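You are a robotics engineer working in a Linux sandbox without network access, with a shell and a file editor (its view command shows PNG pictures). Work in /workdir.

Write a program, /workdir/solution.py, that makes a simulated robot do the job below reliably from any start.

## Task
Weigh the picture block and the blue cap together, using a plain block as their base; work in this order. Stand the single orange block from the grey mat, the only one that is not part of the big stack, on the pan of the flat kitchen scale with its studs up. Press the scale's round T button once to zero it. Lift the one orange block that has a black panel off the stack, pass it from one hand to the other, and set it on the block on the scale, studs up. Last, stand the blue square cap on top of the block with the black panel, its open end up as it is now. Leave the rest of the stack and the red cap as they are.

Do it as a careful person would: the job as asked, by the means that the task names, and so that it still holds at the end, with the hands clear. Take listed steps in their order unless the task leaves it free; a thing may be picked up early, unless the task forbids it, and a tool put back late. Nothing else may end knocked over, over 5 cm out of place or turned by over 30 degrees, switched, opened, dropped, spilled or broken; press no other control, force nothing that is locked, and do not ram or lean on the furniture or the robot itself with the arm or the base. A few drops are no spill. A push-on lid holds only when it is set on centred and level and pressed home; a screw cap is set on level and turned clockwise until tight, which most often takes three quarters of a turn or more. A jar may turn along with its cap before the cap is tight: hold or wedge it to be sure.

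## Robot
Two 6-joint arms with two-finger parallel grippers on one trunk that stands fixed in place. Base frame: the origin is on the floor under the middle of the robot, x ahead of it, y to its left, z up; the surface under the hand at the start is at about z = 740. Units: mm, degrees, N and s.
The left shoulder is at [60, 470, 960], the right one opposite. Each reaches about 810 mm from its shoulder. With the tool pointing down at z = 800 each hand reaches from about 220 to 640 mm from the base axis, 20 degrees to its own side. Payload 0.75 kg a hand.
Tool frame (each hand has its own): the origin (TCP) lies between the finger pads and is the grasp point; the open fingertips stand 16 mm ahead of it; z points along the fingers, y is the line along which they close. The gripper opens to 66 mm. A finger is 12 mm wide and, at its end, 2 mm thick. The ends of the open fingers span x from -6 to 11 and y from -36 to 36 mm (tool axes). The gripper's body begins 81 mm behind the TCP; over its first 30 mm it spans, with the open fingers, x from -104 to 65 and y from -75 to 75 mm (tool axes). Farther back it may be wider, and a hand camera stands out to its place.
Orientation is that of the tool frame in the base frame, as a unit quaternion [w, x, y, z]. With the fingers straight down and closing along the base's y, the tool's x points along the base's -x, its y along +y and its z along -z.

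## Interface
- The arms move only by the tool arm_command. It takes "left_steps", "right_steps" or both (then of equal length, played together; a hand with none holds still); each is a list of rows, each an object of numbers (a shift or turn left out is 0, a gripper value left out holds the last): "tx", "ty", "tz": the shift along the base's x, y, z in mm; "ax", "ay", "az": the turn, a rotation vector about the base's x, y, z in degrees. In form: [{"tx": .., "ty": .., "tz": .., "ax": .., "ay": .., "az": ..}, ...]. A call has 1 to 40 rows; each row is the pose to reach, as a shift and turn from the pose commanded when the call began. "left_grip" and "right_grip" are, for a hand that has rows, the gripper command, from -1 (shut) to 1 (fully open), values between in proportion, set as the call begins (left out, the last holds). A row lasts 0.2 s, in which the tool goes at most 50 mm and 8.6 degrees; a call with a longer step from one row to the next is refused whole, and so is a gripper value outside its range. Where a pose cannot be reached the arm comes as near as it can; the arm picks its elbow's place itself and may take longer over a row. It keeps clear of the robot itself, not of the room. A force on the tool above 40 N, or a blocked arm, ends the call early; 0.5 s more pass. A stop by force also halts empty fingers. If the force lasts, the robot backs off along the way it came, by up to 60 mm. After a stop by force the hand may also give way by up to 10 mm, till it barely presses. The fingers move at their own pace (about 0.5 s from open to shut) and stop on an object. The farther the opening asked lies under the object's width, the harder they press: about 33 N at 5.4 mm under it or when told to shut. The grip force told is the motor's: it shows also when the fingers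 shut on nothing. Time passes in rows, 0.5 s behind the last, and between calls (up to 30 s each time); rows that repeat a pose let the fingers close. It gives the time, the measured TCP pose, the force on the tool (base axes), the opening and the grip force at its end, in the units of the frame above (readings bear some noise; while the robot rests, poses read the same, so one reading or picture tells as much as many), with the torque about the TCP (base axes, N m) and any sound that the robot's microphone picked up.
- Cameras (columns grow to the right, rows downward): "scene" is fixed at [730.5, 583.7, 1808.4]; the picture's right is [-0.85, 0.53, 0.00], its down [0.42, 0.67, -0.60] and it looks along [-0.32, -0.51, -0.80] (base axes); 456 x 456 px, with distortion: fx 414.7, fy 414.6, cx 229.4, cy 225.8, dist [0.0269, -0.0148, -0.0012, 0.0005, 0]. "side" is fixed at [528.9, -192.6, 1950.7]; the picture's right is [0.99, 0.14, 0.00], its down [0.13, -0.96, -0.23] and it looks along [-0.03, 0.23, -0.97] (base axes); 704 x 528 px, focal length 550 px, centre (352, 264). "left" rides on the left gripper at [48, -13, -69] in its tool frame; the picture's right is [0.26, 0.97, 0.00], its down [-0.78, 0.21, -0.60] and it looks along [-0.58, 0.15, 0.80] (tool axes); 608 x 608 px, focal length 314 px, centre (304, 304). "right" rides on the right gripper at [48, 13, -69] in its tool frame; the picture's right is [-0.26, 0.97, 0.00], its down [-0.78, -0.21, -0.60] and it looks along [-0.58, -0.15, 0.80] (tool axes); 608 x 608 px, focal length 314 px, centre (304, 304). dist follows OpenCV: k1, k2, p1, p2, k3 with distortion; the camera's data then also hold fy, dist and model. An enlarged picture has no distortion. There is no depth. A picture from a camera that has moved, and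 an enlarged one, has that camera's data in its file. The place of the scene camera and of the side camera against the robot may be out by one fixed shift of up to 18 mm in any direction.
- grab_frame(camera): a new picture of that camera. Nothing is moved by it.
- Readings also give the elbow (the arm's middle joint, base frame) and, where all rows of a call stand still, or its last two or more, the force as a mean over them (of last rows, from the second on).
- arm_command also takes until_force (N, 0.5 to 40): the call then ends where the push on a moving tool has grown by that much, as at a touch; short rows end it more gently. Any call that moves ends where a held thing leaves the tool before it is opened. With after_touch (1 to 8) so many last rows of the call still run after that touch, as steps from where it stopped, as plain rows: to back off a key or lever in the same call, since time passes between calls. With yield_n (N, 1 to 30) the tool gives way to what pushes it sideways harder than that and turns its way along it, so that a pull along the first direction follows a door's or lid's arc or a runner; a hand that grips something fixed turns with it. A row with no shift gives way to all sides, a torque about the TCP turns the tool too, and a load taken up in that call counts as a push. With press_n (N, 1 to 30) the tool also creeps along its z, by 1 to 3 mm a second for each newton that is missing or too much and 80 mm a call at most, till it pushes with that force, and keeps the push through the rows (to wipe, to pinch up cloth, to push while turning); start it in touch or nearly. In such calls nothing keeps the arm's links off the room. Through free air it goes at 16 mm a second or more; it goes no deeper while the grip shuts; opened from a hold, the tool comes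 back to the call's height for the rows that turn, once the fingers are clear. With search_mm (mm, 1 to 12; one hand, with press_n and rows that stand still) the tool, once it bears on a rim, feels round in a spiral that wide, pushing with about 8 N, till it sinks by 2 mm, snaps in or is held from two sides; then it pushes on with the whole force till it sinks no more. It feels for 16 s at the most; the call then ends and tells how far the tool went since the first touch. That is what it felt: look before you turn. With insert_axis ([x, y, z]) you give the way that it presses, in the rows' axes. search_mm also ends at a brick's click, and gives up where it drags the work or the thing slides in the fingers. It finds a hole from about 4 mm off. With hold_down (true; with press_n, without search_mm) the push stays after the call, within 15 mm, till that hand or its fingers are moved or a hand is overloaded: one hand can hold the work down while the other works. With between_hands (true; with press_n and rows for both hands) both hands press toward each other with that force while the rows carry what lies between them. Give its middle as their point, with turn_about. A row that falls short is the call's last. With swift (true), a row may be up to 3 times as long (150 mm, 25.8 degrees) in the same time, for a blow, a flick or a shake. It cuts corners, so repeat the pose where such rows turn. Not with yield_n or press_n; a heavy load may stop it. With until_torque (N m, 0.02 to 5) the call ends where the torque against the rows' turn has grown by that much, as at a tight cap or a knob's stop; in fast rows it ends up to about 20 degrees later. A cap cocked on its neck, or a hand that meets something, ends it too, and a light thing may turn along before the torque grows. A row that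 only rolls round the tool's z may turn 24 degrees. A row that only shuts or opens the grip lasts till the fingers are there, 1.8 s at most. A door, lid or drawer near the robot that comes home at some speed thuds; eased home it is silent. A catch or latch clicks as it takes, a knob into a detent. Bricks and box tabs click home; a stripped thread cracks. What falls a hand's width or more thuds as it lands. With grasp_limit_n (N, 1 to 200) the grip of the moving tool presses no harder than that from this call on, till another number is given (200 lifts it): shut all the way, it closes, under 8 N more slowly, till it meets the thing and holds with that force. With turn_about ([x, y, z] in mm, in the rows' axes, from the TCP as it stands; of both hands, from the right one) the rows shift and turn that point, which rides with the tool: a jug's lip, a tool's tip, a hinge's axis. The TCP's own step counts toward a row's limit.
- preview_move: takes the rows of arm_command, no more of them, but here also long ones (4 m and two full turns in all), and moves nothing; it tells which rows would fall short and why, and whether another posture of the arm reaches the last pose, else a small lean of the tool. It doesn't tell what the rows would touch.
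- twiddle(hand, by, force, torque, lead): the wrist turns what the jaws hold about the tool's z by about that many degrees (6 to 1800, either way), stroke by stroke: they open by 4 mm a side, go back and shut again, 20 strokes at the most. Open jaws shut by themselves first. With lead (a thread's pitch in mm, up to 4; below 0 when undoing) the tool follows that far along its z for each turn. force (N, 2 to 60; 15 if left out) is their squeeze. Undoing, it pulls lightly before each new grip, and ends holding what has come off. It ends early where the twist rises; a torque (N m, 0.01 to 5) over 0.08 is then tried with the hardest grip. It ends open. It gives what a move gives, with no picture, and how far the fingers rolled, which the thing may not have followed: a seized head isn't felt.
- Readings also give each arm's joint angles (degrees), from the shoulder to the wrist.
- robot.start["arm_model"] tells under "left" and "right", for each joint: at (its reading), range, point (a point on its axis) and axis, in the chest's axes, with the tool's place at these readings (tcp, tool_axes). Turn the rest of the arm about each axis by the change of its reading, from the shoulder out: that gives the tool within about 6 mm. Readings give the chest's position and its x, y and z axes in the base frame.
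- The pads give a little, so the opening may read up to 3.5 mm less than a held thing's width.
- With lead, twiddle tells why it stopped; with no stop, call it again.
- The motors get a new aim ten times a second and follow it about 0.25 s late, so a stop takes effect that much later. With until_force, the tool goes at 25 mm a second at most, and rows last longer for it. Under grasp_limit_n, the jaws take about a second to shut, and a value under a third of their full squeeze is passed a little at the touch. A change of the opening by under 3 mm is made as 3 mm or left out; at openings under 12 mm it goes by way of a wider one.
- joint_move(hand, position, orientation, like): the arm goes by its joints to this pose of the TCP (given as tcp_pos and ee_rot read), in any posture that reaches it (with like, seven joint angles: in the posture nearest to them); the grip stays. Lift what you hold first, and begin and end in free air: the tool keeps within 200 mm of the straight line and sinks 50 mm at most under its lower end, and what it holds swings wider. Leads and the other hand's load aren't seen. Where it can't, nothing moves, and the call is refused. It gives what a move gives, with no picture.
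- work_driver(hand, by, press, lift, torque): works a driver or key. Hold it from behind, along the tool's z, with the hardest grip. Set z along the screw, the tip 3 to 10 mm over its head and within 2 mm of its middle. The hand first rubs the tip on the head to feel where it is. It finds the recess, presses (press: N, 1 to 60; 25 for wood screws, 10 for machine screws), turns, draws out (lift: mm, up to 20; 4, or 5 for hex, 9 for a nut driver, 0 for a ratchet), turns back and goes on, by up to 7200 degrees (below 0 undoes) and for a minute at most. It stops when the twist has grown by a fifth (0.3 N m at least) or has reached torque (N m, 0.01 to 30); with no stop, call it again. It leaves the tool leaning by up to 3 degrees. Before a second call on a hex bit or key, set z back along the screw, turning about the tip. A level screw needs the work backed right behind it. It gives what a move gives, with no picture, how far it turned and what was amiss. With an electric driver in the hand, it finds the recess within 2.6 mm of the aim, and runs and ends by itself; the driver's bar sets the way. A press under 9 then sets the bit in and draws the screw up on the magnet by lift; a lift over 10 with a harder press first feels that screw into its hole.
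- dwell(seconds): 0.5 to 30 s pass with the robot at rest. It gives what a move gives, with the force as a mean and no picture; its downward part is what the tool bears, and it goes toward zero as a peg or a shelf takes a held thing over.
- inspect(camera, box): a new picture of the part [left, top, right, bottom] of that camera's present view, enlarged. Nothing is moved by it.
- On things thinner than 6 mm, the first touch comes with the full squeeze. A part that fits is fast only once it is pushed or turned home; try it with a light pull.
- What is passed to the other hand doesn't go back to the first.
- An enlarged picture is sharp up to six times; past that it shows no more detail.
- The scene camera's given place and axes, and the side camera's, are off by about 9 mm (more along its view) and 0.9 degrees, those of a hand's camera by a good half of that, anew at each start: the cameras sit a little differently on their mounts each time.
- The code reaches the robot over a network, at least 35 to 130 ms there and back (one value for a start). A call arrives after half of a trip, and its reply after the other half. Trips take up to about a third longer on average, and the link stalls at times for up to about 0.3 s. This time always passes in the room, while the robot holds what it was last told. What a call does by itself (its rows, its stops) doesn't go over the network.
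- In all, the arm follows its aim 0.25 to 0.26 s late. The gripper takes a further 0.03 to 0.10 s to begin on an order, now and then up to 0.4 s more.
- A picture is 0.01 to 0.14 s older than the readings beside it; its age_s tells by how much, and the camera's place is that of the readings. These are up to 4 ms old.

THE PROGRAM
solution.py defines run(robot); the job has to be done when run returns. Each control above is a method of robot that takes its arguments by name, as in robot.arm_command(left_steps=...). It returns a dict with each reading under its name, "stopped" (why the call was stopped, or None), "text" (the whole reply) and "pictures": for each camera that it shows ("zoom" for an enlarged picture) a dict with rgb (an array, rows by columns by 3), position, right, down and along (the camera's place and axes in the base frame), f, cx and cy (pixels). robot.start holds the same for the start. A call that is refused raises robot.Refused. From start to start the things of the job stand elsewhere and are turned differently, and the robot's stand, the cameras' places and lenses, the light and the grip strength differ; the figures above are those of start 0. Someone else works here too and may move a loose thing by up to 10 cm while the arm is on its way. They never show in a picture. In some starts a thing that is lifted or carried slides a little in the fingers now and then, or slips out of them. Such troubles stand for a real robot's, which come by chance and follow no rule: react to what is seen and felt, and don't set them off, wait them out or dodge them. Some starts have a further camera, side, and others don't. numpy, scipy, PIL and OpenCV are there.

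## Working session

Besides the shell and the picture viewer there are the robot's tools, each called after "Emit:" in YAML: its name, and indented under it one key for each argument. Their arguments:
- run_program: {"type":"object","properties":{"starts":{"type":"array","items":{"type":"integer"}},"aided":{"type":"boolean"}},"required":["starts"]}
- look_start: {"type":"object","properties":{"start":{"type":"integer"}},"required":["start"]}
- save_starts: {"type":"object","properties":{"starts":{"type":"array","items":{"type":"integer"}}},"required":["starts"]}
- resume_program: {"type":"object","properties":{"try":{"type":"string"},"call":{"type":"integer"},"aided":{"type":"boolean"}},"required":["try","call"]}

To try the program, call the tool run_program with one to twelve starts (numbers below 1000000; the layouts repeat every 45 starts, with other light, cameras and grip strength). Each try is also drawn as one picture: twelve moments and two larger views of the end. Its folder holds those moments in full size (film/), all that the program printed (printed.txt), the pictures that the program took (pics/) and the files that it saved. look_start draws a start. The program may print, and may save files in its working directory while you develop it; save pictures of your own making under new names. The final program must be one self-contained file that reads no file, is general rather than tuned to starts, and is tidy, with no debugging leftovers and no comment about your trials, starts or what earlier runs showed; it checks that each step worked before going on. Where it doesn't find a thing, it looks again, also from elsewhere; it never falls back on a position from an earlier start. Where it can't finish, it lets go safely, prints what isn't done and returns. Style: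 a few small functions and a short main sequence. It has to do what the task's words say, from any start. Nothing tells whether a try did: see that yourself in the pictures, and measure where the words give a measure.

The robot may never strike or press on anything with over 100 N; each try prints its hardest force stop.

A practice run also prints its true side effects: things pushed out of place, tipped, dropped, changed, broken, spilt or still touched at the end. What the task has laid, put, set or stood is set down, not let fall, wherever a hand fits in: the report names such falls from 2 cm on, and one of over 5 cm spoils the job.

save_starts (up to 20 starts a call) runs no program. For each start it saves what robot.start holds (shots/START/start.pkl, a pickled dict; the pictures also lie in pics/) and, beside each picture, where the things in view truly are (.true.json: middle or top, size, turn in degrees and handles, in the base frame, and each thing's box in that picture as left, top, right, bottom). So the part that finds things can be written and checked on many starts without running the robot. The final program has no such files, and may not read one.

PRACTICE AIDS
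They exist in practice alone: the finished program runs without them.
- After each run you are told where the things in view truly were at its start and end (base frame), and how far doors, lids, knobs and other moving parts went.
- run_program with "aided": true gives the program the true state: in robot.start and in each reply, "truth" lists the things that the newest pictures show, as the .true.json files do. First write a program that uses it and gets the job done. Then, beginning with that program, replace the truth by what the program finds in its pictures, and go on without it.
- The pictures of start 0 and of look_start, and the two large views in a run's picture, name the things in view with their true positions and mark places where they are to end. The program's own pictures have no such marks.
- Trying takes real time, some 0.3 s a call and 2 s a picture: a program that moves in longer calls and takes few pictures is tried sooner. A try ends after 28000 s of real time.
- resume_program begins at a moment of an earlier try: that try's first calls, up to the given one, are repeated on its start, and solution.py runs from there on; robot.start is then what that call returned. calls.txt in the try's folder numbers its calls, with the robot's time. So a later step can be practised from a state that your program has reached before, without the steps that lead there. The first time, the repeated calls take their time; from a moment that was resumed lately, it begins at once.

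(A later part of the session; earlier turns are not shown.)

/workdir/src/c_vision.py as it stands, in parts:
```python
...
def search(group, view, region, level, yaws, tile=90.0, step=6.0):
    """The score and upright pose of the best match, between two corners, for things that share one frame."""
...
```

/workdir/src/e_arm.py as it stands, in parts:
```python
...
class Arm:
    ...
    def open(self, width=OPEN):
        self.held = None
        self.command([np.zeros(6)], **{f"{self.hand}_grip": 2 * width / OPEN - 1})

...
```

```bash
cd /workdir && cat src/f_cell.py
```

```text
# ---------------------------------------------------------------- the work cell and looking at it

def aimed(position, heading, lean, roll=0.0):
    """A tool pose that leans from straight down toward a heading."""
    return pose(position, rot("ZYZ", [heading, 180 - lean, roll]))


REST = np.array([0, -50, 100, 0, 110, 0.0])
LOOKOUTS = [("left", aimed((270, 150, 1230), 0, 10)), ("right", aimed((280, -290, 1230), 0, 12)),
            ("right", aimed((340, -190, 1230), 52, 55)), ("left", aimed((330, 330, 1200), -50, 12)),
            ("right", aimed((420, -430, 1180), 40, 15)), ("right", aimed((250, -150, 1200), -10, 0))]
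KEEP_CLEAR = 30.0
WHOLE_TABLE = ((180, -630), (900, 630))


class Cell:
    """The robot and what is known about the things around it."""

    def __init__(self, robot):
        self.robot, self.readings, self.clicks, self.tried = robot, robot.start, 0, []
        self.surveyed = self.zeroed = self.passed = False
        self.left, self.right = Arm(self, "left"), Arm(self, "right")
        self.corrections = {name: np.eye(4) for name in robot.start["pictures"] if name not in SHOULDER}
        self.base = Thing("plain block", add_block(Shape(ORANGE)), hover=55)
        self.picture = Thing("picture block", picture_block_shape(), hover=70)
        self.cap = Thing("blue cap", cap_shape(BLUE), hover=45)
        self.stack, self.red_cap = Thing("stack", stack_shape()), Thing("red cap", cap_shape(RED))
        self.scale, self.stand = Thing("scale", scale_shape()), Thing("stand", stand_shape(), np.eye(4), KEEP_CLEAR)

    def things(self, *without):
        every = (self.base, self.picture, self.stack, self.cap, self.red_cap, self.scale, self.stand)
        return [thing for thing in every if thing.T is not None and thing not in without]

    def missing(self):
        return [thing for thing in (self.picture, self.base, self.scale, self.cap, self.red_cap) if thing.T is None]

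    def loose_things(self):
        return self.things(self.stand, self.stack, self.left.held, self.right.held)

    def other(self, arm):
        return self.right if arm is self.left else self.left

    def fixed_view(self, name, point=None, radius=190.0):
        """A picture from a fixed camera, enlarged around a point if one is given; None if it isn't in sight."""
        if point is None:
            view = View(self.robot.grab_frame(camera=name)["pictures"][name], name)
        else:
            whole = View(self.robot.start["pictures"][name], name)
            pixel, depth = whole.project(apply(inv(self.corrections[name]), point))
            if not whole.sees(pixel):
                return None
            half = np.minimum(radius * whole.f / depth, whole.size.min() / 2 - 1)
            pixel = pixel.clip(half, whole.size - half)
            box = [int(edge) for edge in (*(pixel - half), *(pixel + half))]
            view = View(self.robot.inspect(camera=name, box=box)["pictures"]["zoom"], name)
        view.T = self.corrections[name] @ view.T
        self.left.hide_from(view)
        self.right.hide_from(view)
        return view

    def room(self, arm, path, hull, things, other=None):
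        """The least clearance of an arm along a path; the other arm stands as it is unless its posture is given."""
        centres, radii = arm.balls(path, hull)
        second = self.other(arm)
        theirs, their_radii = second.balls(second.q if other is None else other, gripper_hull(OPEN))
        between = (cdist(centres, theirs) - radii[:, None] - their_radii).min()
        return min(between - KEEP_CLEAR / 2, clearance(centres, radii, things))

    def travel(self, arm, goal):
        """Takes an empty hand to a posture, by way of raised ones where things are in the way."""
        start, hull, things = arm.q, gripper_hull(arm.width), self.things()
        leave, arrive = (np.r_[q[0], -15, 70, q[3:]] for q in (start, goal))
        routes = [(start, *vias, goal) for vias in ([], [arrive], [leave], [leave, arrive])]
        enough = min(self.room(arm, [start, goal], hull, things) - 3, 35)
        rooms = [min(self.room(arm, sweep(*route), hull, things), enough) for route in routes]
        note("travel", arm.hand, rooms, enough)
        if max(rooms) < min(enough, 5) and goal is not REST:
            raise Setback(f"the {arm.hand} arm has no free way")
        for q in sweep(*routes[np.argmax(rooms)], degrees=60)[1:]:
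            try:
                arm.swing(q)
            except self.robot.Refused:
                arm.follow(sweep(arm.q, q))
        arm.error = np.eye(4)

    def park(self, arm):
        if np.abs(arm.q - REST).max() > 10 and not arm.held:
            self.travel(arm, REST)


def register(view, things):
    """Turns a view so that the known things lie where it shows them."""
    turns = []
    for thing in things:
        score, T = search([thing], view, around(thing, 90), thing.T[2, 3], [yaw_of(thing.T)])
        if score > 0.55:
            sight = thing.middle - view.T[:3, 3]
            turns.append(np.cross(unit(sight + T[:3, 3] - thing.T[:3, 3]), unit(sight)))
    if turns:
        view.T = stepped(view.T, np.r_[0, 0, 0, np.degrees(np.median(turns, 0))])


def around(thing, distance):
    return thing.T[:2, 3] - distance, thing.T[:2, 3] + distance


def places(cell, thing):
    """Where a thing may stand: regions, levels and yaws."""
    nearly_square = np.arange(-20, 21, 4)
    if thing is cell.scale:
        return [(((180, -360), (630, 450)), TABLE, nearly_square)]
    if thing is cell.picture and cell.stack.T is None:
        return [(((540, 60), (900, 600)), STACK_FOOT, nearly_square)]
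    yaws = {cell.base: np.arange(0, 180, 6), cell.picture: np.arange(0, 360, 6)}.get(thing, np.arange(0, 90, 9))
    supports = {cell.base: [(cell.scale, SCALE_HEIGHT)], cell.cap: [(cell.picture, STUD_TOP)],
                cell.picture: [(cell.stack, 0), (cell.stack, 25), (cell.base, BODY), (cell.base, STUD_TOP)]}
    return [(WHOLE_TABLE, TABLE, yaws)] + [(around(support, 90), support.T[2, 3] + height, yaws)
                                           for support, height in supports.get(thing, []) if cell.surveyed
                                           and support.T is not None]


def room_at(cell, thing, T, *supports):
    """The clearance around the sides of a thing at a pose."""
    return clearance(apply(T, np.maximum(bulk(thing), (-np.inf, -np.inf, 40))), 0, cell.things(thing, *supports))


def locate(cell, things, views, slack, guesses, reach, enough=0.75, anchors=()):
    """Fits from the best guess at the first pose in `slack`; returns the share of each outline that is met."""
    results, given = [], {item: item.T for item in slack}
    for span, guess in product((reach, 2 * reach), guesses):
        for item, T in (given | {next(iter(slack)): guess}).items():
            item.T = T
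        shares = [share * (count > 20) for share, count in fit(things, views, slack, cell.things(), span, anchors)]
        score = shares[0] + 0.3 * sum(shares[1:2]) - 0.03 * bool(results)
        results.append((score, shares, {item: item.T for item in slack}))
        _, shares, poses = max(results, key=lambda result: result[0])
        if shares[0] > (enough if len(results) < len(guesses) else 0.75):
            break
    for item, T in poses.items():
        item.T = T
    note("locate", things[0], [r[1][0] for r in results])
    return shares


def confirm(cell, thing, views, guesses):
    """Looks for a thing near some poses; its place is unknown if it is at none of them, or inside the stack."""
    seen = guesses and locate(cell, [thing], views, {thing: RESTING}, guesses, 12, 0.85)[0] > 0.6 + thing.doubt
    if not seen or room_at(cell, thing, thing.T, *cell.loose_things()) < -12:
        thing.T = None


def recheck(cell, thing, views):
    """Keeps a thing's pose if the views show it there, else looks where it has lately been."""
    known = thing.T
    confirm(cell, thing, views, [] if thing.doubt else [known] + thing.haunts[:-3:-1])
    note("recheck", thing, thing.T is not None and step_between(known, thing.T))
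    if thing.T is None:
        thing.haunts.append(known)
    elif max(gap(known, thing.T)) < 5:
        thing.T = known


def find(cell, thing, view):
    """Searches a view for a thing; at first the picture block is sought together with its stack."""
    group = [thing, cell.stack] if thing is cell.picture and cell.stack.T is None else [thing]
    finds = {}
    for region, level, yaws in places(cell, thing):
        score, T = search(group, view, region, level, yaws)
        if score > 0.62 and room_at(cell, thing, T, *group) > -20:
            finds[score] = shift(z=level - T[2, 3]) @ T
    if cell.surveyed:
        confirm(cell, thing, [view], [finds[score] for score in sorted(finds)[::-1]] + thing.haunts[:-4:-1])
    elif finds:
        for member in group:
            member.T = finds[max(finds)]


def find_missing(cell, view):
    for thing in cell.missing():
        find(cell, thing, view)


def look_out(cell, arm, T):
    """Searches from a lookout of a hand; returns the view, and its pose as it was given."""
    cell.travel(arm, trace(arm.hand, [T], REST)[0])
    view = arm.view()
    given = view.T
    register(view, cell.loose_things())
    fit(cell.loose_things(), [view], {view: HAND_CAMERA}, cell.things(), 12)
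    find_missing(cell, view)
    cell.park(arm)
    return view, given


def fit_map(cell, found, given):
    """Fits newly found things and the views to one another; the first fit also corrects the fixed cameras."""
    views = list(given)
    fixed = [] if cell.surveyed else [view for view in views if view.camera not in SHOULDER]
    slack = dict.fromkeys(found, RESTING * (5, 5, 1, 1, 1, 1)) | dict.fromkeys(fixed, FIXED_CAMERA)
    slack |= {view: HAND_CAMERA for view in views if view.camera in SHOULDER}
    for reach in (35, 12):
        shares = fit(cell.loose_things(), views, slack, cell.things(), reach, given)
        if not cell.surveyed:
            cell.stack.T = cell.picture.T
    note("map", views, cell.loose_things(), cell, shares, [t.T[:3, 3] for t in cell.loose_things()])
    for thing, (share, _) in zip(cell.loose_things(), shares):
        if thing in found and share < 0.55:
            thing.T = None
    for view in fixed:
        cell.corrections[view.camera] = view.T @ inv(given[view]) @ cell.corrections[view.camera]


def survey(cell):
    """Checks the known things and finds the others, with the fixed cameras and from as many lookouts as it takes."""
    views = [cell.fixed_view(name) for name in sorted(cell.corrections, reverse=True)]
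    given = {view: view.T for view in views}
    for thing in cell.loose_things():
        recheck(cell, thing, views)
    sought = cell.missing()
    for view in views:
        if not cell.surveyed:
            register(view, cell.loose_things())
        find_missing(cell, view)
    for number, (hand, T) in enumerate(LOOKOUTS):
        arm = getattr(cell, hand)
        if (cell.missing() or number < 2 and not cell.surveyed) and not arm.held:
            given.update([look_out(cell, arm, T)])
    found = [thing for thing in sought if thing.T is not None]
    if found:
        fit_map(cell, found, given)
    needed = [thing.name for thing in cell.missing() if thing is not cell.red_cap]
    if needed:
        for thing in cell.things(cell.stand) if not cell.surveyed else ():
            thing.T = None
        raise Setback("not found standing: " + ", ".join(needed))
    cell.surveyed = True


def sight(cell, arm, things, reach=25.0):
    """Measures the hand's true pose against things that its camera sees."""
    view = arm.view()
    guesses = [view.T @ pose(rotation=rot("xy", turn)) for turn in ((0, 0), (4, 0), (-4, 0), (0, 4), (0, -4))]
    guesses += [view.T @ shift(z=depth) for depth in (-15, 15)]
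    share = locate(cell, things, [view], {view: HAND_CAMERA}, guesses, reach, 0.97, {view: view.T})[0]
    distance, angle = gap(guesses[0], view.T)
    note("sight", view, things, cell, share, 99, step_between(guesses[0], view.T))
    if share < 0.55 + things[0].doubt or distance > 40 or angle > 15:
        things[0].doubt = min(2 * things[0].doubt, 0.2)
        raise Setback(f"the {things[0].name} is not where it was")
    arm.place_by(view)


def watch(cell, thing, supports, witness=None, holder=None):
    """Measures a thing against its supports with the fixed cameras and a free hand's camera."""
    point = np.mean([each.middle for each in [thing, *supports[:1]]], 0)
    views = [view for view in (cell.fixed_view(name, point) for name in cell.corrections) if view]
    slack = {view: FIXED_CAMERA / 3 for view in views if supports}
    if witness:
        views.append(witness.view())
        slack[views[-1]] = HAND_CAMERA
    before, guesses = thing.T, [thing.T]
    if holder:
        guesses += [holder.T @ pose(rotation=rot("y", sag)) @ holder.hold for sag in (12, -12, 24, -24)]
    shares = locate(cell, [thing] + supports, views, {thing: LOOSE if holder else RESTING} | slack, guesses, 30)
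    if supports and shares[1] < 0.7:
        shares[1] = fit(supports[:1], views, {supports[0]: RESTING / 8}, cell.things(), 6)[0][0]
        note("refit", supports[0], shares[1], supports[0].T[:3, 3])
    note("watch", views, [thing] + supports, cell, shares, step_between(before, thing.T), tilt_of(thing.T))
    for each, share in zip([thing] + supports[:1], shares):
        if share < 0.45:
            thing.T = before
            raise Setback(f"the {each.name} is not seen where it should be")
    if witness:
        witness.place_by(views[-1])
    if holder:
        holder.hold = inv(holder.T) @ thing.T
```

```bash
cd /workdir && cat src/g_plan.py; cat x_dev.py x_noside.py mk.sh
```

```text
# ---------------------------------------------------------------- planning

HALF_TURN = upright((0, 0, 0), 180)
SAG = 0.1
Plan = namedtuple("Plan", "cost arm grasp start goal sequel", defaults=(np.inf, None, None, None, None, None))


def tip_at(point, heading, lean, roll):
    return aimed(point, heading, lean, roll) @ shift(*-FINGERTIP)


def block_grasps():
    """Tool poses on a block's studs, and their costs: fingers that close along the block hold it more rigidly."""
    grasps = []
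    for end, roll in product((-1, 1), (0, 180)):
        for lean, cost in ((70, 1.5), (55, 2.8), (40, 4.5)):
            tool = tip_at((end * (STUD_X - 9), 0, BODY + 10), 90 + 90 * end, lean, roll)
            grasps.append((tool, cost if roll else cost + 1.5))
        for heading, lean in product((-90, 90), (0, 15, 30, 45, 60)):
            tool = tip_at((end * STUD_X, 0, BODY + 9), heading, lean, roll)
            grasps.append((tool, (lean / 60) ** 2 * (1 if roll else 2)))
    return columns(grasps)


def cap_grasps():
    """Tool poses that pinch one of the cap's walls, and their costs; leaning fingers keep clear of the next wall."""
    grasps = []
    for wall, side, roll in product(range(0, 360, 90), (-1, 1), (0, 180)):
        for lean, ahead, depth in ((0, 0, 22), (15, 4, 22), (30, 14, 20), (45, 23, 15)):
            tool = tip_at(((CAP_SIDE - CAP_WALL) / 2, side * ahead, CAP_HEIGHT - depth), side * 90, lean, roll)
            grasps.append((upright((0, 0, 0), wall) @ tool, (lean / 42) ** 4 + (lean / 60) * (1 if roll else 1.3)))
    return columns(grasps)


def columns(rows):
    return tuple(map(np.array, zip(*rows)))


def approach(tool):
    """Where the hand looks from afar, where it looks again, and the tool pose itself."""
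    return [shift(z=up) @ tool @ shift(z=-back) for up, back in ((30, 105), (22, 28), (0, 0))]


def in_stack(cell, thing):
    return bool(gap(thing.T, cell.stack.T)[0] < 20)


def drawn_out(cell, T):
    """A pose itself or, over the picture block's place in the stack, one that is clear of the block behind."""
    over_stack = norm(T[:2, 3] - cell.stack.T[:2, 3]) < 40
    return cell.picture.hover @ cell.stack.T @ shift(y=-45) if over_stack else T


def strain(q, swinging=False):
    """The cost of postures near the end of the reach, near joint limits or, on a straight line, with a flat wrist."""
    cost = (32 / (q[..., 2] - 20).clip(1e-3)) ** 2 + (8 / (leeway(q) - 1).clip(1e-3)) ** 2
    return cost + np.logical_not(swinging) * (13 / np.abs(q[..., 4]).clip(1e-3)) ** 3


def least_strain(arm, tools):
    """About the least that it costs to be at each tool pose and a little above it."""
    costs = np.maximum(*(strain(joints_at(arm.hand, shift(z=up) @ tools)) for up in (0, 35)))
    return costs.min(1).reshape(np.shape(tools)[:-2])


def crowding(room):
    return (14 / room) ** 2 if room > 1 else np.inf


def path_cost(cell, arm, path, hull, things, other=None, swinging=False):
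    cost = strain(path, swinging).max()
    if cost > 100 or np.abs(np.diff(path, axis=0)).max(initial=0) > 25:
        return np.inf
    return cost + crowding(cell.room(arm, path, hull, things, other))


def best_of(plans):
    return min(plans, key=lambda plan: plan.cost, default=Plan())


def cheapest(bounds, evaluate, tries=300):
    """The best plan that `evaluate` gives for an index; `bounds` holds the least that each can cost.

    The longer the search takes, the more a further plan has to promise."""
    best = Plan()
    for count, flat in enumerate(np.argsort(bounds, axis=None)[:tries]):
        if bounds.flat[flat] + count / 50 >= min(0.85 * best.cost, 200):
            break
        best = best_of([best, evaluate(*np.unravel_index(flat, bounds.shape))])
    return best


def ways_in(cell, arm, tool, things, other=None, width=OPEN):
    """Cost and joint path of the approach to a tool pose, for each posture that makes it."""
    afar, *closer = approach(tool)
    failed = 2 * sum(max(gap(tool, T)) < 12 for T in cell.tried)
    paths = [arm.line(q, *closer) for q in arm.postures(afar)]
    ways = [(failed + path_cost(cell, arm, path, gripper_hull(width), things, other), path) for path in paths]
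    return [way for way in ways if way[0] < np.inf]


def routes(cell, start, end):
    """Poses that lead away from a start, and the pose from which to come to an end: the lowest routes first."""
    if gap(start, cell.stack.T)[0] < 120:
        beside = start @ shift(y=-100)
        yield [beside, shift(z=-150) @ beside], end
    for extra in (-np.inf, 0, 45, 90, 140):
        level = max(start[2, 3], end[2, 3]) + extra
        up, over = (shift(z=max(level - T[2, 3], 0)) @ T for T in (start, end))
        yield [up], over


def fall_risk(poses, start, end):
    """The cost of carrying a thing higher than it has to be."""
    return max(np.mean(poses, 0)[2, 3] - min(end[2, 3], (start + end)[2, 3] / 2) - 20, 0) / 35


def way_across(cell, arm, thing, grasp, q, start, end):
    """Cost and joint path of a carry that keeps as low as is safe; its middle leg is a line or a swing."""
    start, load = drawn_out(cell, start), bulk(thing)
    load[load[:, 2] < 1, 2] = -SAG * np.ptp(load[:, 0])
    load = apply(inv(grasp), load)
    hull, best = np.vstack([gripper_hull(OPEN), np.c_[load, np.zeros(len(load))]]), (100, None)
    free = len(arm.line(q, start @ grasp)) + 1
    for away, over in routes(cell, start, end):
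        least = fall_risk([away[-1], over], start, end) + max(0.8, strain(arm.postures(over @ grasp), True).min())
        if least > best[0]:
            continue
        first = arm.line(q, *np.array([start, *away]) @ grasp)
        swings = [sweep(first[-1], goal) for goal in arm.postures(over @ grasp)]
        for swinging, middle in zip((False, True, True), [arm.line(first[-1], over @ grasp), *swings]):
            poses = links_at(arm.hand, middle)[1] @ arm.error @ inv(grasp)
            cost = fall_risk(poses, start, end) + swinging * (1 + (tilt_of(poses).max() / 20) ** 2)
            if cost + strain(middle[1:], swinging).max() < best[0]:
                legs = first, middle[1:-1], arm.line(middle[-1], end @ grasp)
                path, swung = np.vstack(legs), np.repeat([False, swinging, False], [len(leg) for leg in legs])
                cost += path_cost(cell, arm, path[free:], hull, cell.things(thing), REST, swung[free:])
                best = (cost, path) if cost < best[0] else best
    return best


def delivery_cost(cell, arm, thing, grasp, q, start, goal):
    """The cost of carrying a thing from a free pose, setting it down at its goal and backing off."""
    cost, path = way_across(cell, arm, thing, grasp, q, start, thing.hover @ goal)
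    if path is None:
        return np.inf
    path = arm.line(path[-1], *approach(goal @ grasp)[::-1])
    return cost / 2 + path_cost(cell, arm, path, gripper_hull(OPEN), cell.things(thing), REST)


def plan_move(cell, arms, thing, grasps, goals, start, other=None):
    """The best hand, grasp and goal for moving a thing; grasps and goals come with costs of their own."""
    (grasps, grasp_costs), (goals, goal_costs) = grasps, goals
    own = np.add.outer(grasp_costs, goal_costs)
    bounds = np.array([own + least_strain(arm, start @ grasps)[:, None]
                       + 1.5 * least_strain(arm, goals @ grasps[:, None]) + 0.5 for arm in arms])

    def deliver(arm, g, cost, path, k):
        cost += delivery_cost(cell, arm, thing, grasps[g], path[-1], thing.hover @ start, goals[k])
        return Plan(own[g, k] + cost, arm, grasps[g], path[0], goals[k])

    def evaluate(a, g):
        return best_of(cheapest(bounds[a, g] + cost, partial(deliver, arms[a], g, cost, path), 6)
                       for cost, path in ways_in(cell, arms[a], start @ grasps[g], cell.things(thing), other))

    return cheapest(bounds.min(-1), evaluate)


def plan_delivery(cell, arm, goals):
    """The best goal for the thing that a hand holds."""
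    (goals, costs), grasp = goals, inv(arm.hold)

    def evaluate(k):
        return Plan(costs[k] + delivery_cost(cell, arm, arm.held, grasp, arm.q, arm.held.T, goals[k]), arm, goal=goals[k])

    return cheapest(costs + 1.5 * least_strain(arm, goals @ grasp), evaluate, 30)


def plan_relay(cell, arms, thing, grasps, goals):
    """Like plan_move, but by way of a free spot on the table where that is much easier."""
    direct = plan_move(cell, arms, thing, grasps, goals, thing.T)
    if direct.cost < 7:
        return direct
    spots = free_spots(cell, thing)
    first, second = (np.min([grasps[1] + least_strain(arm, spots[:, None] @ grasps[0])
                             + (costs[:, None] + least_strain(arm, ends[:, None] @ grasps[0])).min(0)
                             for arm in arms], axis=(0, 2)) for ends, costs in ((thing.T[None], np.zeros(1)), goals))

    def evaluate(k):
        there = plan_move(cell, arms, thing, grasps, (spots[k:k + 1], [0]), thing.T)
        on = plan_move(cell, arms, thing, grasps, goals, spots[k]) if there.arm else there
        return there._replace(cost=3 + there.cost / 2 + on.cost, sequel=on)

    return best_of([direct, cheapest(3 + first / 2 + second, evaluate, 8)])


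def free_spots(cell, thing):
    """Poses on the table where a thing has room."""
    spots = [upright((x, y, TABLE), yaw) for x, y, yaw in
             product(range(250, 600, 75), range(-360, 100, 40), range(0, 360, 30))]
    return np.array([T for T in spots if room_at(cell, thing, T) > 35])


def press_options(cell):
    """Ways to press the T button with shut fingers, the easiest first, each with the balls that the hand sweeps."""
    tools, own = columns((tip_at(BUTTON, heading, lean, roll), (lean / 35) ** 2) for heading, lean, roll in
                         product(range(-120, 121, 30), (5, 15, 25, 35), range(0, 360, 30)))
    things, hull, options = cell.things(cell.scale, cell.base), gripper_hull(0.0), []
    for arm in (cell.left, cell.right):
        costs = own + least_strain(arm, cell.scale.T @ tools)
        for tool, cost in zip(tools[costs < 4], costs[costs < 4]):
            balls = np.vstack([apply(T, hull[:, :3]) for T in approach(cell.scale.T @ tool)]), np.tile(hull[:, 3], 3)
            options.append((Plan(cost + crowding(clearance(*balls, things)), arm, tool), balls))
    return sorted(options, key=lambda option: option[0].cost)[:100]


def press_costs(options, base):
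    return np.array([plan.cost + crowding(clearance(*balls, [base])) for plan, balls in options])


def plan_press(cell):
    """The best hand and tool pose for the T button."""
    options = press_options(cell)
    costs = press_costs(options, cell.base)

    def evaluate(k):
        plan = options[k][0]
        ways = ways_in(cell, plan.arm, cell.scale.T @ plan.grasp, cell.things(cell.scale), width=0.0)
        return best_of(plan._replace(cost=costs[k] + cost, start=path[0]) for cost, path in ways)

    return cheapest(costs, evaluate)


def base_goals(cell):
    """Poses of the plain block on the pan, costed by how well the button and the block's top can then be reached."""
    (grasps, grasp_costs), options, goals = block_grasps(), press_options(cell), []
    for x, y, yaw in product((0, 10, 18), (-26, -13, 0, 13), range(70, 131, 10)):
        T = cell.scale.T @ upright(np.add(PAN, (x, y, 0)), yaw)
        cost = (x / 20) ** 2 + (y / 15) ** 2 + ((yaw - 90) / 40) ** 2
        cost += crowding(room_at(cell, cell.base, T, cell.scale))
        cost += press_costs(options, Thing("block", cell.base.shape, T)).min(initial=50)
        cost += (grasp_costs + least_strain(cell.right, cell.picture.hover @ T @ shift(z=BODY) @ grasps)).min()
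        goals += [(T, cost), (T @ HALF_TURN, cost)]
    goals, costs = columns(goals)
    return goals, costs - costs.min(initial=100)


def plan_offer(cell, goals):
    """The left hand's plan to hold out the picture block where the right hand can best take it on."""
    left, right, thing, (grasps, costs) = cell.left, cell.right, cell.picture, block_grasps()
    spots, own = columns((upright((x, y, z), yaw), (z - 805) / 35 + (x < 450)) for x, y, z, yaw in
                         product((400, 470, 540), range(-190, 51, 80), (805, 850, 900), (-15, -30, -45, -75)))
    onward = costs + 1.5 * least_strain(right, goals[:, None] @ grasps).min(0)
    taking = (onward + least_strain(right, spots[:, None] @ grasps))[:, grasps[:, 0, 3] > 0].min(1)
    if left.held:
        grasps, costs = inv(left.hold)[None], np.zeros(1)
    spots = spots[:, None] @ np.where(grasps[:, :1, 3:] > 0, HALF_TURN, np.eye(4))
    own = own[:, None] + costs
    bounds = own + taking[:, None] + least_strain(left, spots @ grasps) + 2
    bounds += 0 if left.held else least_strain(left, thing.T @ grasps)

    @cache
    def picks(g):
        return [(0, [left.q])] if left.held else ways_in(cell, left, thing.T @ grasps[g], cell.things(thing, cell.stack))

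    def offer(s, g, cost, way):
        start = thing.T if left.held else thing.hover @ thing.T
        across, path = way_across(cell, left, thing, grasps[g], way[-1], start, spots[s, g])
        onward = plan_taking(cell, spots[s, g], grasps[g], goals, path[-1]).cost if across < 20 else np.inf
        return Plan(own[s, g] + cost + across + onward, left, grasps[g], way[0], spots[s, g])

    return cheapest(bounds, lambda s, g: best_of(offer(s, g, *pick) for pick in picks(g)), 100)


def plan_taking(cell, spot, offered, goals, giver=None):
    """The right hand's plan to take the picture block by its free stud and to set it down."""
    grasps, costs = block_grasps()
    free = grasps[:, 0, 3] * offered[0, 3] < 0
    return plan_move(cell, [cell.right], cell.picture, (grasps[free], costs[free]), (goals, np.zeros(len(goals))),
                     spot, giver)


def plan_witness(cell, arm, point):
    """A posture from which a free hand's camera has a clear view of a point."""
    tools, own = columns((aimed(point, heading, lean, 180) @ shift(x=85, z=-distance), (90 - lean) / 30)
                         for heading, lean, distance in product(range(-150, 151, 15), (45, 60, 75, 90), (200, 260)))
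    hull = np.vstack([gripper_hull(OPEN), [(20, 0, 40, 25), (0, 0, 70, 25)]])
    postures = joints_at(arm.hand, tools)

    def evaluate(k, branch):
        q = postures[k, branch]
        return Plan(own[k] + strain(q) + 9 * crowding(cell.room(arm, q, hull, cell.things())), arm, start=q)

    return cheapest(own[:, None] + strain(postures), evaluate)


import pickle,os
np.set_printoptions(precision=1,suppress=True,linewidth=200,legacy='1.25')
_n=[0];_log=open('log.txt','w');CELL=[None]
def overlay(view,things,scene=()):
    im=np.ascontiguousarray((view.rgb[:,:,::-1]).clip(0,255).astype(np.uint8))
    scene=list(things)+[t for t in scene if t not in things]
    for t in things:
        m=match_edges(t,view,scene,3,False)
        if m is None: continue
        e,n=edge_errors(t,view,m)[:2]
        for p,ok in zip(view.project(apply(t.T,m[0]))[0],m[3]&(abs(e)<.8+n)):
            cv2.circle(im,tuple(np.rint(p*16).astype(int)),24,(0,255,0) if ok else (255,0,255),-1,cv2.LINE_AA,4)
    return im
def fmt(a):
    if isinstance(a,(float,np.floating)): return '%.2f'%a
    if isinstance(a,(list,tuple)): return '('+' '.join(fmt(x) for x in a)+')'
    if isinstance(a,Thing): return a.name
    return str(a)
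def note(tag,*a):
    if a and isinstance(a[0],(View,list)) and len(a)>2 and isinstance(a[2],Cell):
        views=a[0] if isinstance(a[0],list) else [a[0]]
        for v in views:
            _n[0]+=1;im=overlay(v,a[1],a[2].things());cv2.putText(im,'%d %s %s'%(_n[0],tag,v.camera),(5,20),0,.7,(255,255,0),2)
            cv2.imwrite('ov%03d.jpg'%_n[0],im)
        tag+=' #%d %s'%(_n[0],a[1][0].name);a=a[3:]
    print('%5.1f'%CELL[0].readings['time'] if CELL[0] else '',tag,*map(fmt,a),file=_log,flush=True)
def true_things(robot):
    if 'truth' not in robot.start: return []
    return robot.grab_frame(camera='side' if 'side' in robot.start['pictures'] else 'scene').get('truth',[])
def near_truth(robot,thing):
    ts=[t for t in true_things(robot) if 'centre' in t and t['name'] in('block','star block','cap marker')]
    if not ts: return
    c=thing.middle;t=min(ts,key=lambda t:norm(np.array(t['centre'])-c))
    note('truth',thing.name,t['centre'],t['yaw'],'tilt',t.get('tilt'),'| est',apply(thing.T,(0,0,63.5 if 'block' in thing.name else 47)),yaw_of(thing.T),tilt_of(thing.T))
def true_brief(robot):
    return [(t['name'],t['centre'],t['yaw'],t.get('tilt')) for t in true_things(robot) if 'centre' in t and t['name'] in('block','star block','cap marker','scale')]
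_run=run
def run(robot):
    import traceback,time
    t0=time.process_time()
    try: _run(robot)
    except Exception: note('CRASH',traceback.format_exc());print('CRASH',traceback.format_exc()[-300:])
    note('cpu',time.process_time()-t0)
_note=note;_seen=[]
class Enough(Exception): pass
def note(tag,*a):
    _note(tag,*a)
    if tag=='SETBACK':
        _seen.append(str(a[0]))
        if 'slipped' not in _seen[-1] and _seen.count(_seen[-1])>=3: raise Enough()
_run2=run
def run(robot):
    class P:
        def __getattr__(s,k): return getattr(robot,k)
    p=P();p.start=dict(robot.start);p.start['pictures']={k:v for k,v in robot.start['pictures'].items() if k!='side'}
    global true_things
    true_things=lambda r:robot.grab_frame(camera='side').get('truth',[]) if 'truth' in robot.start else []
    _run2(p)
#!/bin/bash
cat src/*.py "$@" > solution.py; python3 -c "import solution"
```

```bash
cd /workdir && grep -n -E "STEP|SETBACK|press|BLOCKED|down|lost|REFUSED" runs/053_start25/log.txt | cut -c1-260; echo; grep -n -E "STEP|SETBACK|press|BLOCKED|down|lost|REFUSED" runs/053_start70/log.txt | cut -c1-260; cat st.py
```

```text
8: 23.8 STEP standing the plain block on the scale
30: 71.1 down [ 1.3  2.6  4.2  1.  -0.8  0.1] (3.00 3.70 4.00)
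63:115.5 down [ 1.8 -3.3  0.2 -0.6 -0.4 -0.3] (1.20 -4.10 15.70)
85:128.2 STEP zeroing the scale
92:144.0 press [ 0.2  0.9  5.4  0.2 -0.1  0. ] (-1.20 2.40 5.80) False
93:144.8 press [ 0.5  0.1  2.4 -0.2 -0.3  0. ] (1.80 -1.60 5.50) False
94:145.6 press [ 0.4  0.2  0.4 -0.1 -0.2  0.2] (0.60 0.10 9.50) False
95:146.4 press [ 1.4 -0.8 -0.  -0.4 -0.6  0.3] (-0.30 -1.10 12.90) False
96:147.2 press [ 2.2 -1.8 -0.2 -0.6 -0.8  0.6] (-4.40 3.90 19.00) False
97:148.0 press [ 3.5 -2.8 -0.3 -1.  -1.2  0.6] (-6.60 5.60 23.50) False
98:148.8 press [ 4.8 -4.2 -0.5 -1.3 -1.5  0.9] (-7.10 7.80 27.20) False
99:149.6 press [ 5.3 -4.8 -0.6 -1.5 -1.8  0.9] (-10.10 8.50 30.60) False
103:156.1 SETBACK the T button did not click ((block (416.00 238.00 821.00) -19.00 0) (star block (744.00 383.00 962.00) -93.00 0) (cap marker (257.00 87.00 787.00) -178.00 0))
114:156.1 STEP zeroing the scale
121:168.9 press [-0.1  0.3  5.6 -0.  -0.1 -0.2] (2.30 -2.80 6.60) False
122:169.7 press [ 0.1  0.6  2.9 -0.  -0.1 -0.2] (1.70 -4.20 5.70) False
123:170.5 press [ 1.1 -0.9  2.  -0.4 -0.4 -0.2] (0.90 -1.60 8.70) False
124:171.4 press [ 2.2 -2.2  1.  -0.8 -0.7 -0.3] (-2.90 0.10 13.70) False
125:172.2 press [ 2.7 -4.   0.3 -1.2 -1.1 -0.5] (-3.30 -0.10 15.90) False
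126:173.0 press [ 3.4 -5.2 -0.5 -1.5 -1.4 -0.6] (-4.70 1.40 18.60) False
127:173.8 press [ 4.1 -6.4 -1.3 -1.7 -1.6 -0.8] (-4.20 -0.80 20.30) False
128:174.6 press [ 4.7 -7.7 -2.4 -2.  -1.9 -1.1] (-8.00 2.30 24.00) True
142:183.3 STEP passing the picture block on to the plain block
189:271.3 down [ 2.8  1.5  2.8  0.6 -0.9  0. ] (-10.80 -4.40 10.80)
229:332.7 down [-0.1  0.8 24.3  1.7 -1.2  0.3] (-2.10 1.40 7.30)
233:332.7 SETBACK the picture block does not sit down ((block (418.00 240.00 821.00) -18.00 0) (star block (410.00 246.00 956.00) 161.00 5) (cap marker (257.00 87.00 787.00) -178.00 0) (cap marker (390.00 487.00 787.00) -90.00 0) (scale (381.00 267.00 749.00) 
243:338.7 STEP passing the picture block on to the plain block
265:365.5 down [ 1.8 -1.3  0.5  0.3 -0.3 -0.5] (1.40 0.80 1.30)
288:379.4 STEP standing the blue cap on top
317:439.9 down [ 0.1  0.7  0.7 -0.5 -0.9  0. ] (12.60 -8.00 10.60)

8: 27.3 STEP standing the plain block on the scale
30: 86.2 down [ 2.4  0.3  4.4  0.5 -0.8  0.2] (1.90 5.90 7.90)
63:132.1 down [ 1.8 -0.  -1.9 -0.3 -0.1  0.1] (0.80 -2.70 11.60)
85:144.4 STEP zeroing the scale
92:163.0 press [-2.4 -0.   3.8  0.1  0.1  0.1] (0.50 -2.00 5.20) False
93:163.8 press [-2.6  0.5  0.7  0.1  0.3  0.1] (1.70 -3.50 6.40) False
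94:164.6 press [-2.   0.7 -1.3  0.1  0.2  0.1] (0.30 -2.70 6.30) False
95:165.4 press [-2.   0.8 -3.8  0.1  0.3  0. ] (1.00 -2.20 6.50) False
96:166.1 press [-2.   0.9 -5.8  0.1  0.2  0.2] (0.20 -1.70 10.90) True
110:172.7 STEP passing the picture block on to the plain block
155:258.7 down [ 2.8 -1.7 11.9  0.8 -1.  -0.6] (0.80 -0.10 1.30)
159:258.7 SETBACK the picture block does not sit down ((block (419.00 254.00 821.00) 161.00 0) (star block (417.00 255.00 938.00) 161.00 3) (cap marker (257.00 87.00 787.00) -178.00 0) (cap marker (390.00 487.00 787.00) -90.00 0) (scale (380.00 267.00 749.00) 
174:271.8 STEP passing the picture block on to the plain block
196:293.0 down [ 1.1 -2.   4.1  0.5 -0.6 -0.4] (1.00 0.40 1.70)
223:314.5 STEP standing the blue cap on top
246:363.2 down [-0.7 -1.2  2.  -0.4 -0.6 -0.1] (12.80 -5.80 9.70)
import sys,re,glob,numpy as np
for d in sorted(sum((glob.glob('runs/%s*'%a) for a in sys.argv[1:]),[])):
    L=open(d+'/log.txt').read().split('\n');o={}
    w=[float(re.search(r'\(([\d.]+)',l)[1]) for l in L if ' watch ' in l]
    s=[float(re.search(r' (\d\.\d\d) \d+ \[',l)[1]) for l in L if ' sight ' in l]
    t=[int(re.search(r'tilt (\d+)',l)[1]) for l in L if ' truth ' in l and 'tilt None' not in l]
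    g=[l.split()[2] for l in L if ' gripped ' in l]
    tr=[min(float(x) for x in [max(map(float,re.search(r'\((.*)\)',l)[1].split()))]) for l in L if ' travel ' in l]
    print(d[5:],'watch',sorted(w)[:3],'sight',sorted(s)[:2],'tilt',sorted(t)[-3:],'grip',' '.join(g),'room',min(tr),'setb',sum('SETBACK' in l for l in L),[l.split()[-1] for l in L if ' cpu ' in l])
```

```bash
cd /workdir && sed -n 85,141p runs/053_start25/log.txt | cut -c1-240; sed -n 205,243p runs/053_start25/log.txt | cut -c1-240
```

```text
128.2 STEP zeroing the scale
128.2 plan 24.66 [-50.1   3.1 115.7   4.6  58.1   6.8]
132.5 travel left (35 35 35 35) 35
134.3 locate scale (0.96 0.96 0.95 0.96 0.96 0.96 0.96)
134.3 sight #26 scale 0.96 99 [ 4.1 -2.7 -0.1 -2.6  1.2  3.1]
137.1 locate scale (0.91 0.91 0.91 0.91 0.91 0.91 0.91)
137.1 sight #27 scale 0.91 99 [ 1.3 -0.5 -0.8  0.7 -0.5  1.2]
144.0 press [ 0.2  0.9  5.4  0.2 -0.1  0. ] (-1.20 2.40 5.80) False
144.8 press [ 0.5  0.1  2.4 -0.2 -0.3  0. ] (1.80 -1.60 5.50) False
145.6 press [ 0.4  0.2  0.4 -0.1 -0.2  0.2] (0.60 0.10 9.50) False
146.4 press [ 1.4 -0.8 -0.  -0.4 -0.6  0.3] (-0.30 -1.10 12.90) False
147.2 press [ 2.2 -1.8 -0.2 -0.6 -0.8  0.6] (-4.40 3.90 19.00) False
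148.0 press [ 3.5 -2.8 -0.3 -1.  -1.2  0.6] (-6.60 5.60 23.50) False
148.8 press [ 4.8 -4.2 -0.5 -1.3 -1.5  0.9] (-7.10 7.80 27.20) False
149.6 press [ 5.3 -4.8 -0.6 -1.5 -1.8  0.9] (-10.10 8.50 30.60) False
152.7 locate scale (0.95 0.46 0.95 0.96 0.96 0.95 0.96)
152.7 sight #28 scale 0.95 99 [ 1.6  0.   2.3 -0.6  1.4 -0.9]
152.7 travel left (35 35 35 35) 35
156.1 SETBACK the T button did not click ((block (416.00 238.00 821.00) -19.00 0) (star block (744.00 383.00 962.00) -93.00 0) (cap marker (257.00 87.00 787.00) -178.00 0))
156.1 locate plain block (0.93)
156.1 recheck plain block [ 2.4 -0.8  0.  -0.  -0.   0.6]
156.1 locate picture block (0.96)
156.1 recheck picture block [-0.  -0.3 -0.   0.  -0.  -0. ]
156.1 locate blue cap (0.77)
156.1 recheck blue cap [ 0.2  0.3 -0.1 -0.   0.  -1.3]
156.1 locate red cap (1.00)
156.1 recheck red cap [-0.6 -0.2 -0.   0.   0.   1.1]
156.1 locate scale (0.93)
156.1 recheck scale [-0.2  1.7  0.2 -0.   0.   0.6]
156.1 STEP zeroing the scale
156.1 plan 26.28 [-48.7   0.8 118.7   2.   55.8  99.4]
160.1 travel left (35 35 35 35) 35
163.1 locate scale (1.00)
163.1 sight #29 scale 1.00 99 [-0.5 -3.7 -0.2 -0.9 -0.1  2.8]
165.6 locate scale (0.99)
165.6 sight #30 scale 0.99 99 [ 0.5  3.5  1.8  0.1 -1.2  0.6]
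168.9 press [-0.1  0.3  5.6 -0.  -0.1 -0.2] (2.30 -2.80 6.60) False
169.7 press [ 0.1  0.6  2.9 -0.  -0.1 -0.2] (1.70 -4.20 5.70) False
170.5 press [ 1.1 -0.9  2.  -0.4 -0.4 -0.2] (0.90 -1.60 8.70) False
171.4 press [ 2.2 -2.2  1.  -0.8 -0.7 -0.3] (-2.90 0.10 13.70) False
172.2 press [ 2.7 -4.   0.3 -1.2 -1.1 -0.5] (-3.30 -0.10 15.90) False
173.0 press [ 3.4 -5.2 -0.5 -1.5 -1.4 -0.6] (-4.70 1.40 18.60) False
173.8 press [ 4.1 -6.4 -1.3 -1.7 -1.6 -0.8] (-4.20 -0.80 20.30) False
174.6 press [ 4.7 -7.7 -2.4 -2.  -1.9 -1.1] (-8.00 2.30 24.00) True
177.8 locate scale (0.90 0.88 0.91 0.91 0.91 0.90 0.89)
177.8 sight #31 scale 0.90 99 [-2.8 -2.2 -2.5 -0.8  0.6  0. ]
177.8 travel left (35 35 35 35) 35
183.3 locate plain block (0.94)
183.3 recheck plain block [ 3.8  0.3  0.  -0.  -0.   1.2]
183.3 locate picture block (0.96)
183.3 recheck picture block [-0.  -0.3 -0.   0.  -0.  -0. ]
183.3 locate blue cap (0.78)
183.3 recheck blue cap [ 0.1  0.3 -0.1 -0.   0.  -1.2]
183.3 locate red cap (1.00)
183.3 recheck red cap [-0.6 -0.2 -0.   0.   0.   1. ]
183.3 locate scale (0.94)
183.3 recheck scale [ 0.3  2.3  0.2 -0.   0.   0.3]
289.1 sight #49 picture block 0.99 99 [ 0.2  0.4  1.7  0.5 -0.4 -0.1]
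297.5 gripped 53.10 29.30 [ 0.1  0.  -5.8 -0.1 -0.3 -0.2] [ 0.5  1.3 -6.1  0.3 -0.3 -0.1]
299.9 carry 5.22 [ 26.   14.5 131.  133.5  39.2  25.2] [ 61.2  41.4  55.2  17.3  16.1 159.6] 12.62 z [ 63 149 236 236 236 236]
304.3 locate picture block (0.81)
304.3 watch #50 picture block (0.81) [-3.  -7.3 -8.6 -4.1  0.9  0.2] 4.81
304.3 truth picture block (456.00 -58.00 1025.00) 152.00 tilt 4 | est [ 469.   -53.3 1029.6] -117.94 4.81
304.3 carry 3.40 [ 36.   -0.5 110.6  79.3  20.2  90.6] [ 60.9  40.5  58.5  31.5  10.5 146.8] 10.32 z [226 226 226 226 226]
310.4 witness 1.33 [ 41.7  24.7 125.8 -66.4 102.7 -26.7]
310.4 travel left (35 35 35 35) 35
313.5 locate plain block (0.55 0.58 0.00 0.00 0.58 0.55 0.55 0.57 0.58 0.57 0.57 0.57 0.57 0.58)
313.5 sight #51 plain block 0.55 99 [ 6.9 10.6  1.4  0.  -0.5  4.8]
313.5 locate picture block (0.94)
313.5 refit plain block 0.80 [425.4 241.4 759.1]
313.5 watch #53 picture block (0.94 0.80 0.92) [ -0.4 -16.8 -13.9  -2.6   0.2  -1.4] 3.02
313.5 truth picture block (414.00 230.00 969.00) 159.00 tilt 2 | est [421.9 230.7 972.1] -110.56 3.02
319.3 locate picture block (0.95)
319.3 watch #55 picture block (0.95 0.80 0.89) [-4.   3.7  2.4 -0.2  0.3  0.7] 0.04
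319.3 truth picture block (411.00 245.00 960.00) 161.00 tilt 2 | est [419.7 247.6 963.7] -109.01 0.04
323.8 locate picture block (0.95)
323.8 watch #57 picture block (0.95 0.83 0.90) [-0.6 -0.3  0.1  1.3 -0.3  0.2] 1.78
323.8 truth picture block (416.00 242.00 964.00) 160.00 tilt 3 | est [423.6 241.9 966.5] -109.23 1.78
325.9 locate picture block (0.94)
325.9 watch #59 picture block (0.94 0.81 0.90) [ 2.8 -1.6 -1.9 -1.   0.1 -0.5] 1.34
325.9 truth picture block (417.00 241.00 957.00) 160.00 tilt 0 | est [425.2 242.3 960.3] -109.91 1.34
332.7 down [-0.1  0.8 24.3  1.7 -1.2  0.3] (-2.10 1.40 7.30)
332.7 locate picture block (0.93)
332.7 watch #61 picture block (0.93 0.86 0.91) [-3.3  7.2 10.2  1.6 -0.5  0.8] 3.71
332.7 truth picture block (410.00 246.00 956.00) 161.00 tilt 5 | est [418.2 247.9 959.1] -108.35 3.71
332.7 SETBACK the picture block does not sit down ((block (418.00 240.00 821.00) -18.00 0) (star block (410.00 246.00 956.00) 161.00 5) (cap marker (257.00 87.00 787.00) -178.00 0) (cap marker (390.00 487.00 787.00) -90.00 0) (scale (381.00
334.1 travel left (35 35 35 35) 35
338.7 locate plain block (0.89)
338.7 recheck plain block [ 3.1  3.1 -0.   0.   0.   0.4]
338.7 locate blue cap (0.83)
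338.7 recheck blue cap [ 3.8  2.1 -0.  -0.   0.   4.7]
338.7 locate red cap (1.00)
338.7 recheck red cap [-0.7 -0.1 -0.   0.   0.   1.2]
338.7 locate scale (0.95)
338.7 recheck scale [ 0.2  2.5  0.2 -0.   0.   0.4]
338.7 STEP passing the picture block on to the plain block
```

```bash
cd /workdir && cat pick.py; python3 pick.py 2 600 053_25:27 053_25:30 053_25:28 053_25:31; ls runs/053_start25 | head -30; grep -n -i "click" runs/053_start25/calls.txt | head
```

```text
import sys,cv2,numpy as np
c,w=int(sys.argv[1]),int(sys.argv[2])
fs=['runs/%s/ov%03d.jpg'%(a.split(':')[0].replace('_','_start'),int(a.split(':')[1])) for a in sys.argv[3:]]
ims=[cv2.imread(f) for f in fs];ims=[cv2.resize(i,(w,int(w*i.shape[0]/i.shape[1])),interpolation=cv2.INTER_AREA) for i in ims]
o=np.zeros(((len(ims)+c-1)//c*w,c*w,3),np.uint8)
for k,i in enumerate(ims): o[k//c*w:k//c*w+i.shape[0],k%c*w:k%c*w+w]=i[:w]
cv2.imwrite('/workdir/v/a.png',o)
calls.txt
film
film.png
log.txt
ov001.jpg
ov002.jpg
ov003.jpg
ov004.jpg
ov005.jpg
ov006.jpg
ov007.jpg
ov008.jpg
ov009.jpg
ov010.jpg
ov011.jpg
ov012.jpg
ov013.jpg
ov014.jpg
ov015.jpg
ov016.jpg
ov017.jpg
ov018.jpg
ov019.jpg
ov020.jpg
ov021.jpg
ov022.jpg
ov023.jpg
ov024.jpg
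ov025.jpg
ov026.jpg
```

View /workdir/v/a.png

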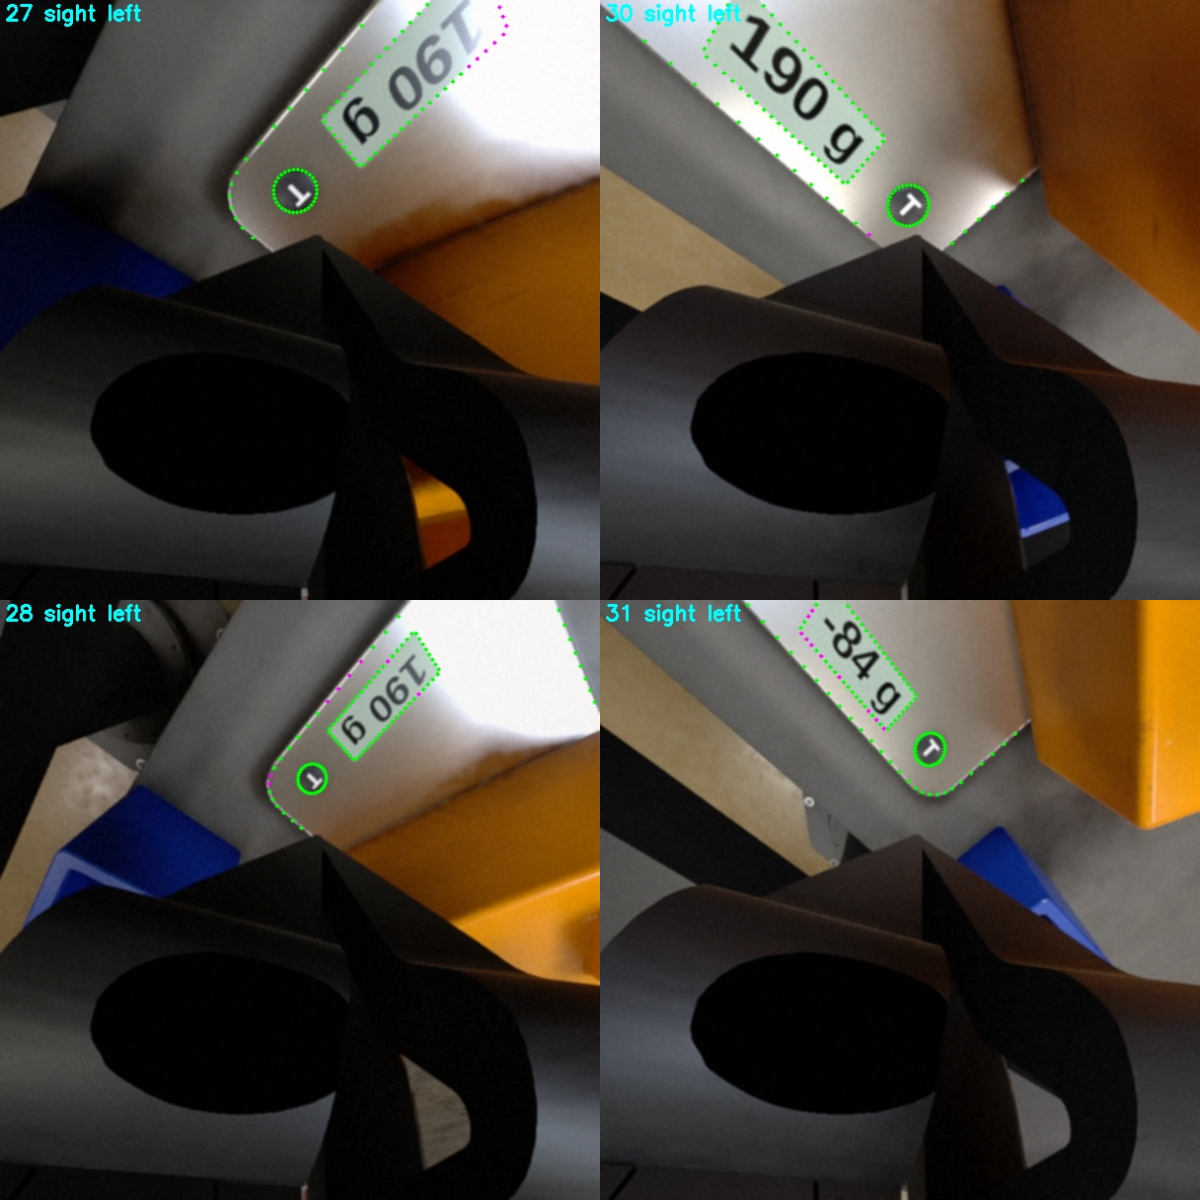

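```bash
cd /workdir && cat > t25.py <<'E'
import glob,re,cv2,numpy as np,sys
ims=[]
for d in sorted(sum((glob.glob('runs/%s*'%a) for a in sys.argv[1:]),[])):
    L=open(d+'/log.txt').read().split('\n')
    last=None;plan=None
    for i,l in enumerate(L):
        if ' STEP zeroing' in l: plan=L[i+1].split()[2]
        if ' press ' in l: last=i
    if last is None: continue
    m=next((re.search(r'sight #(\d+)',l) for l in L[last:] if ' sight ' in l),None)
    if not m: continue
    im=cv2.imread(d+'/ov%03d.jpg'%int(m[1]))[:330]
    im=cv2.resize(im,(304,165),interpolation=cv2.INTER_AREA)
    cv2.putText(im,d[5:].replace('start','')+' '+plan,(3,160),0,.5,(0,255,255),1)
    ims.append(im)
c=5
o=np.zeros(((len(ims)+c-1)//c*165,c*304,3),np.uint8)
for k,i in enumerate(ims): o[k//c*165:k//c*165+165,k%c*304:k%c*304+304]=i
cv2.imwrite('v/a.png',o);print(len(ims))
E
python3 t25.py 049 050 051 052 053
```

```text
40
```

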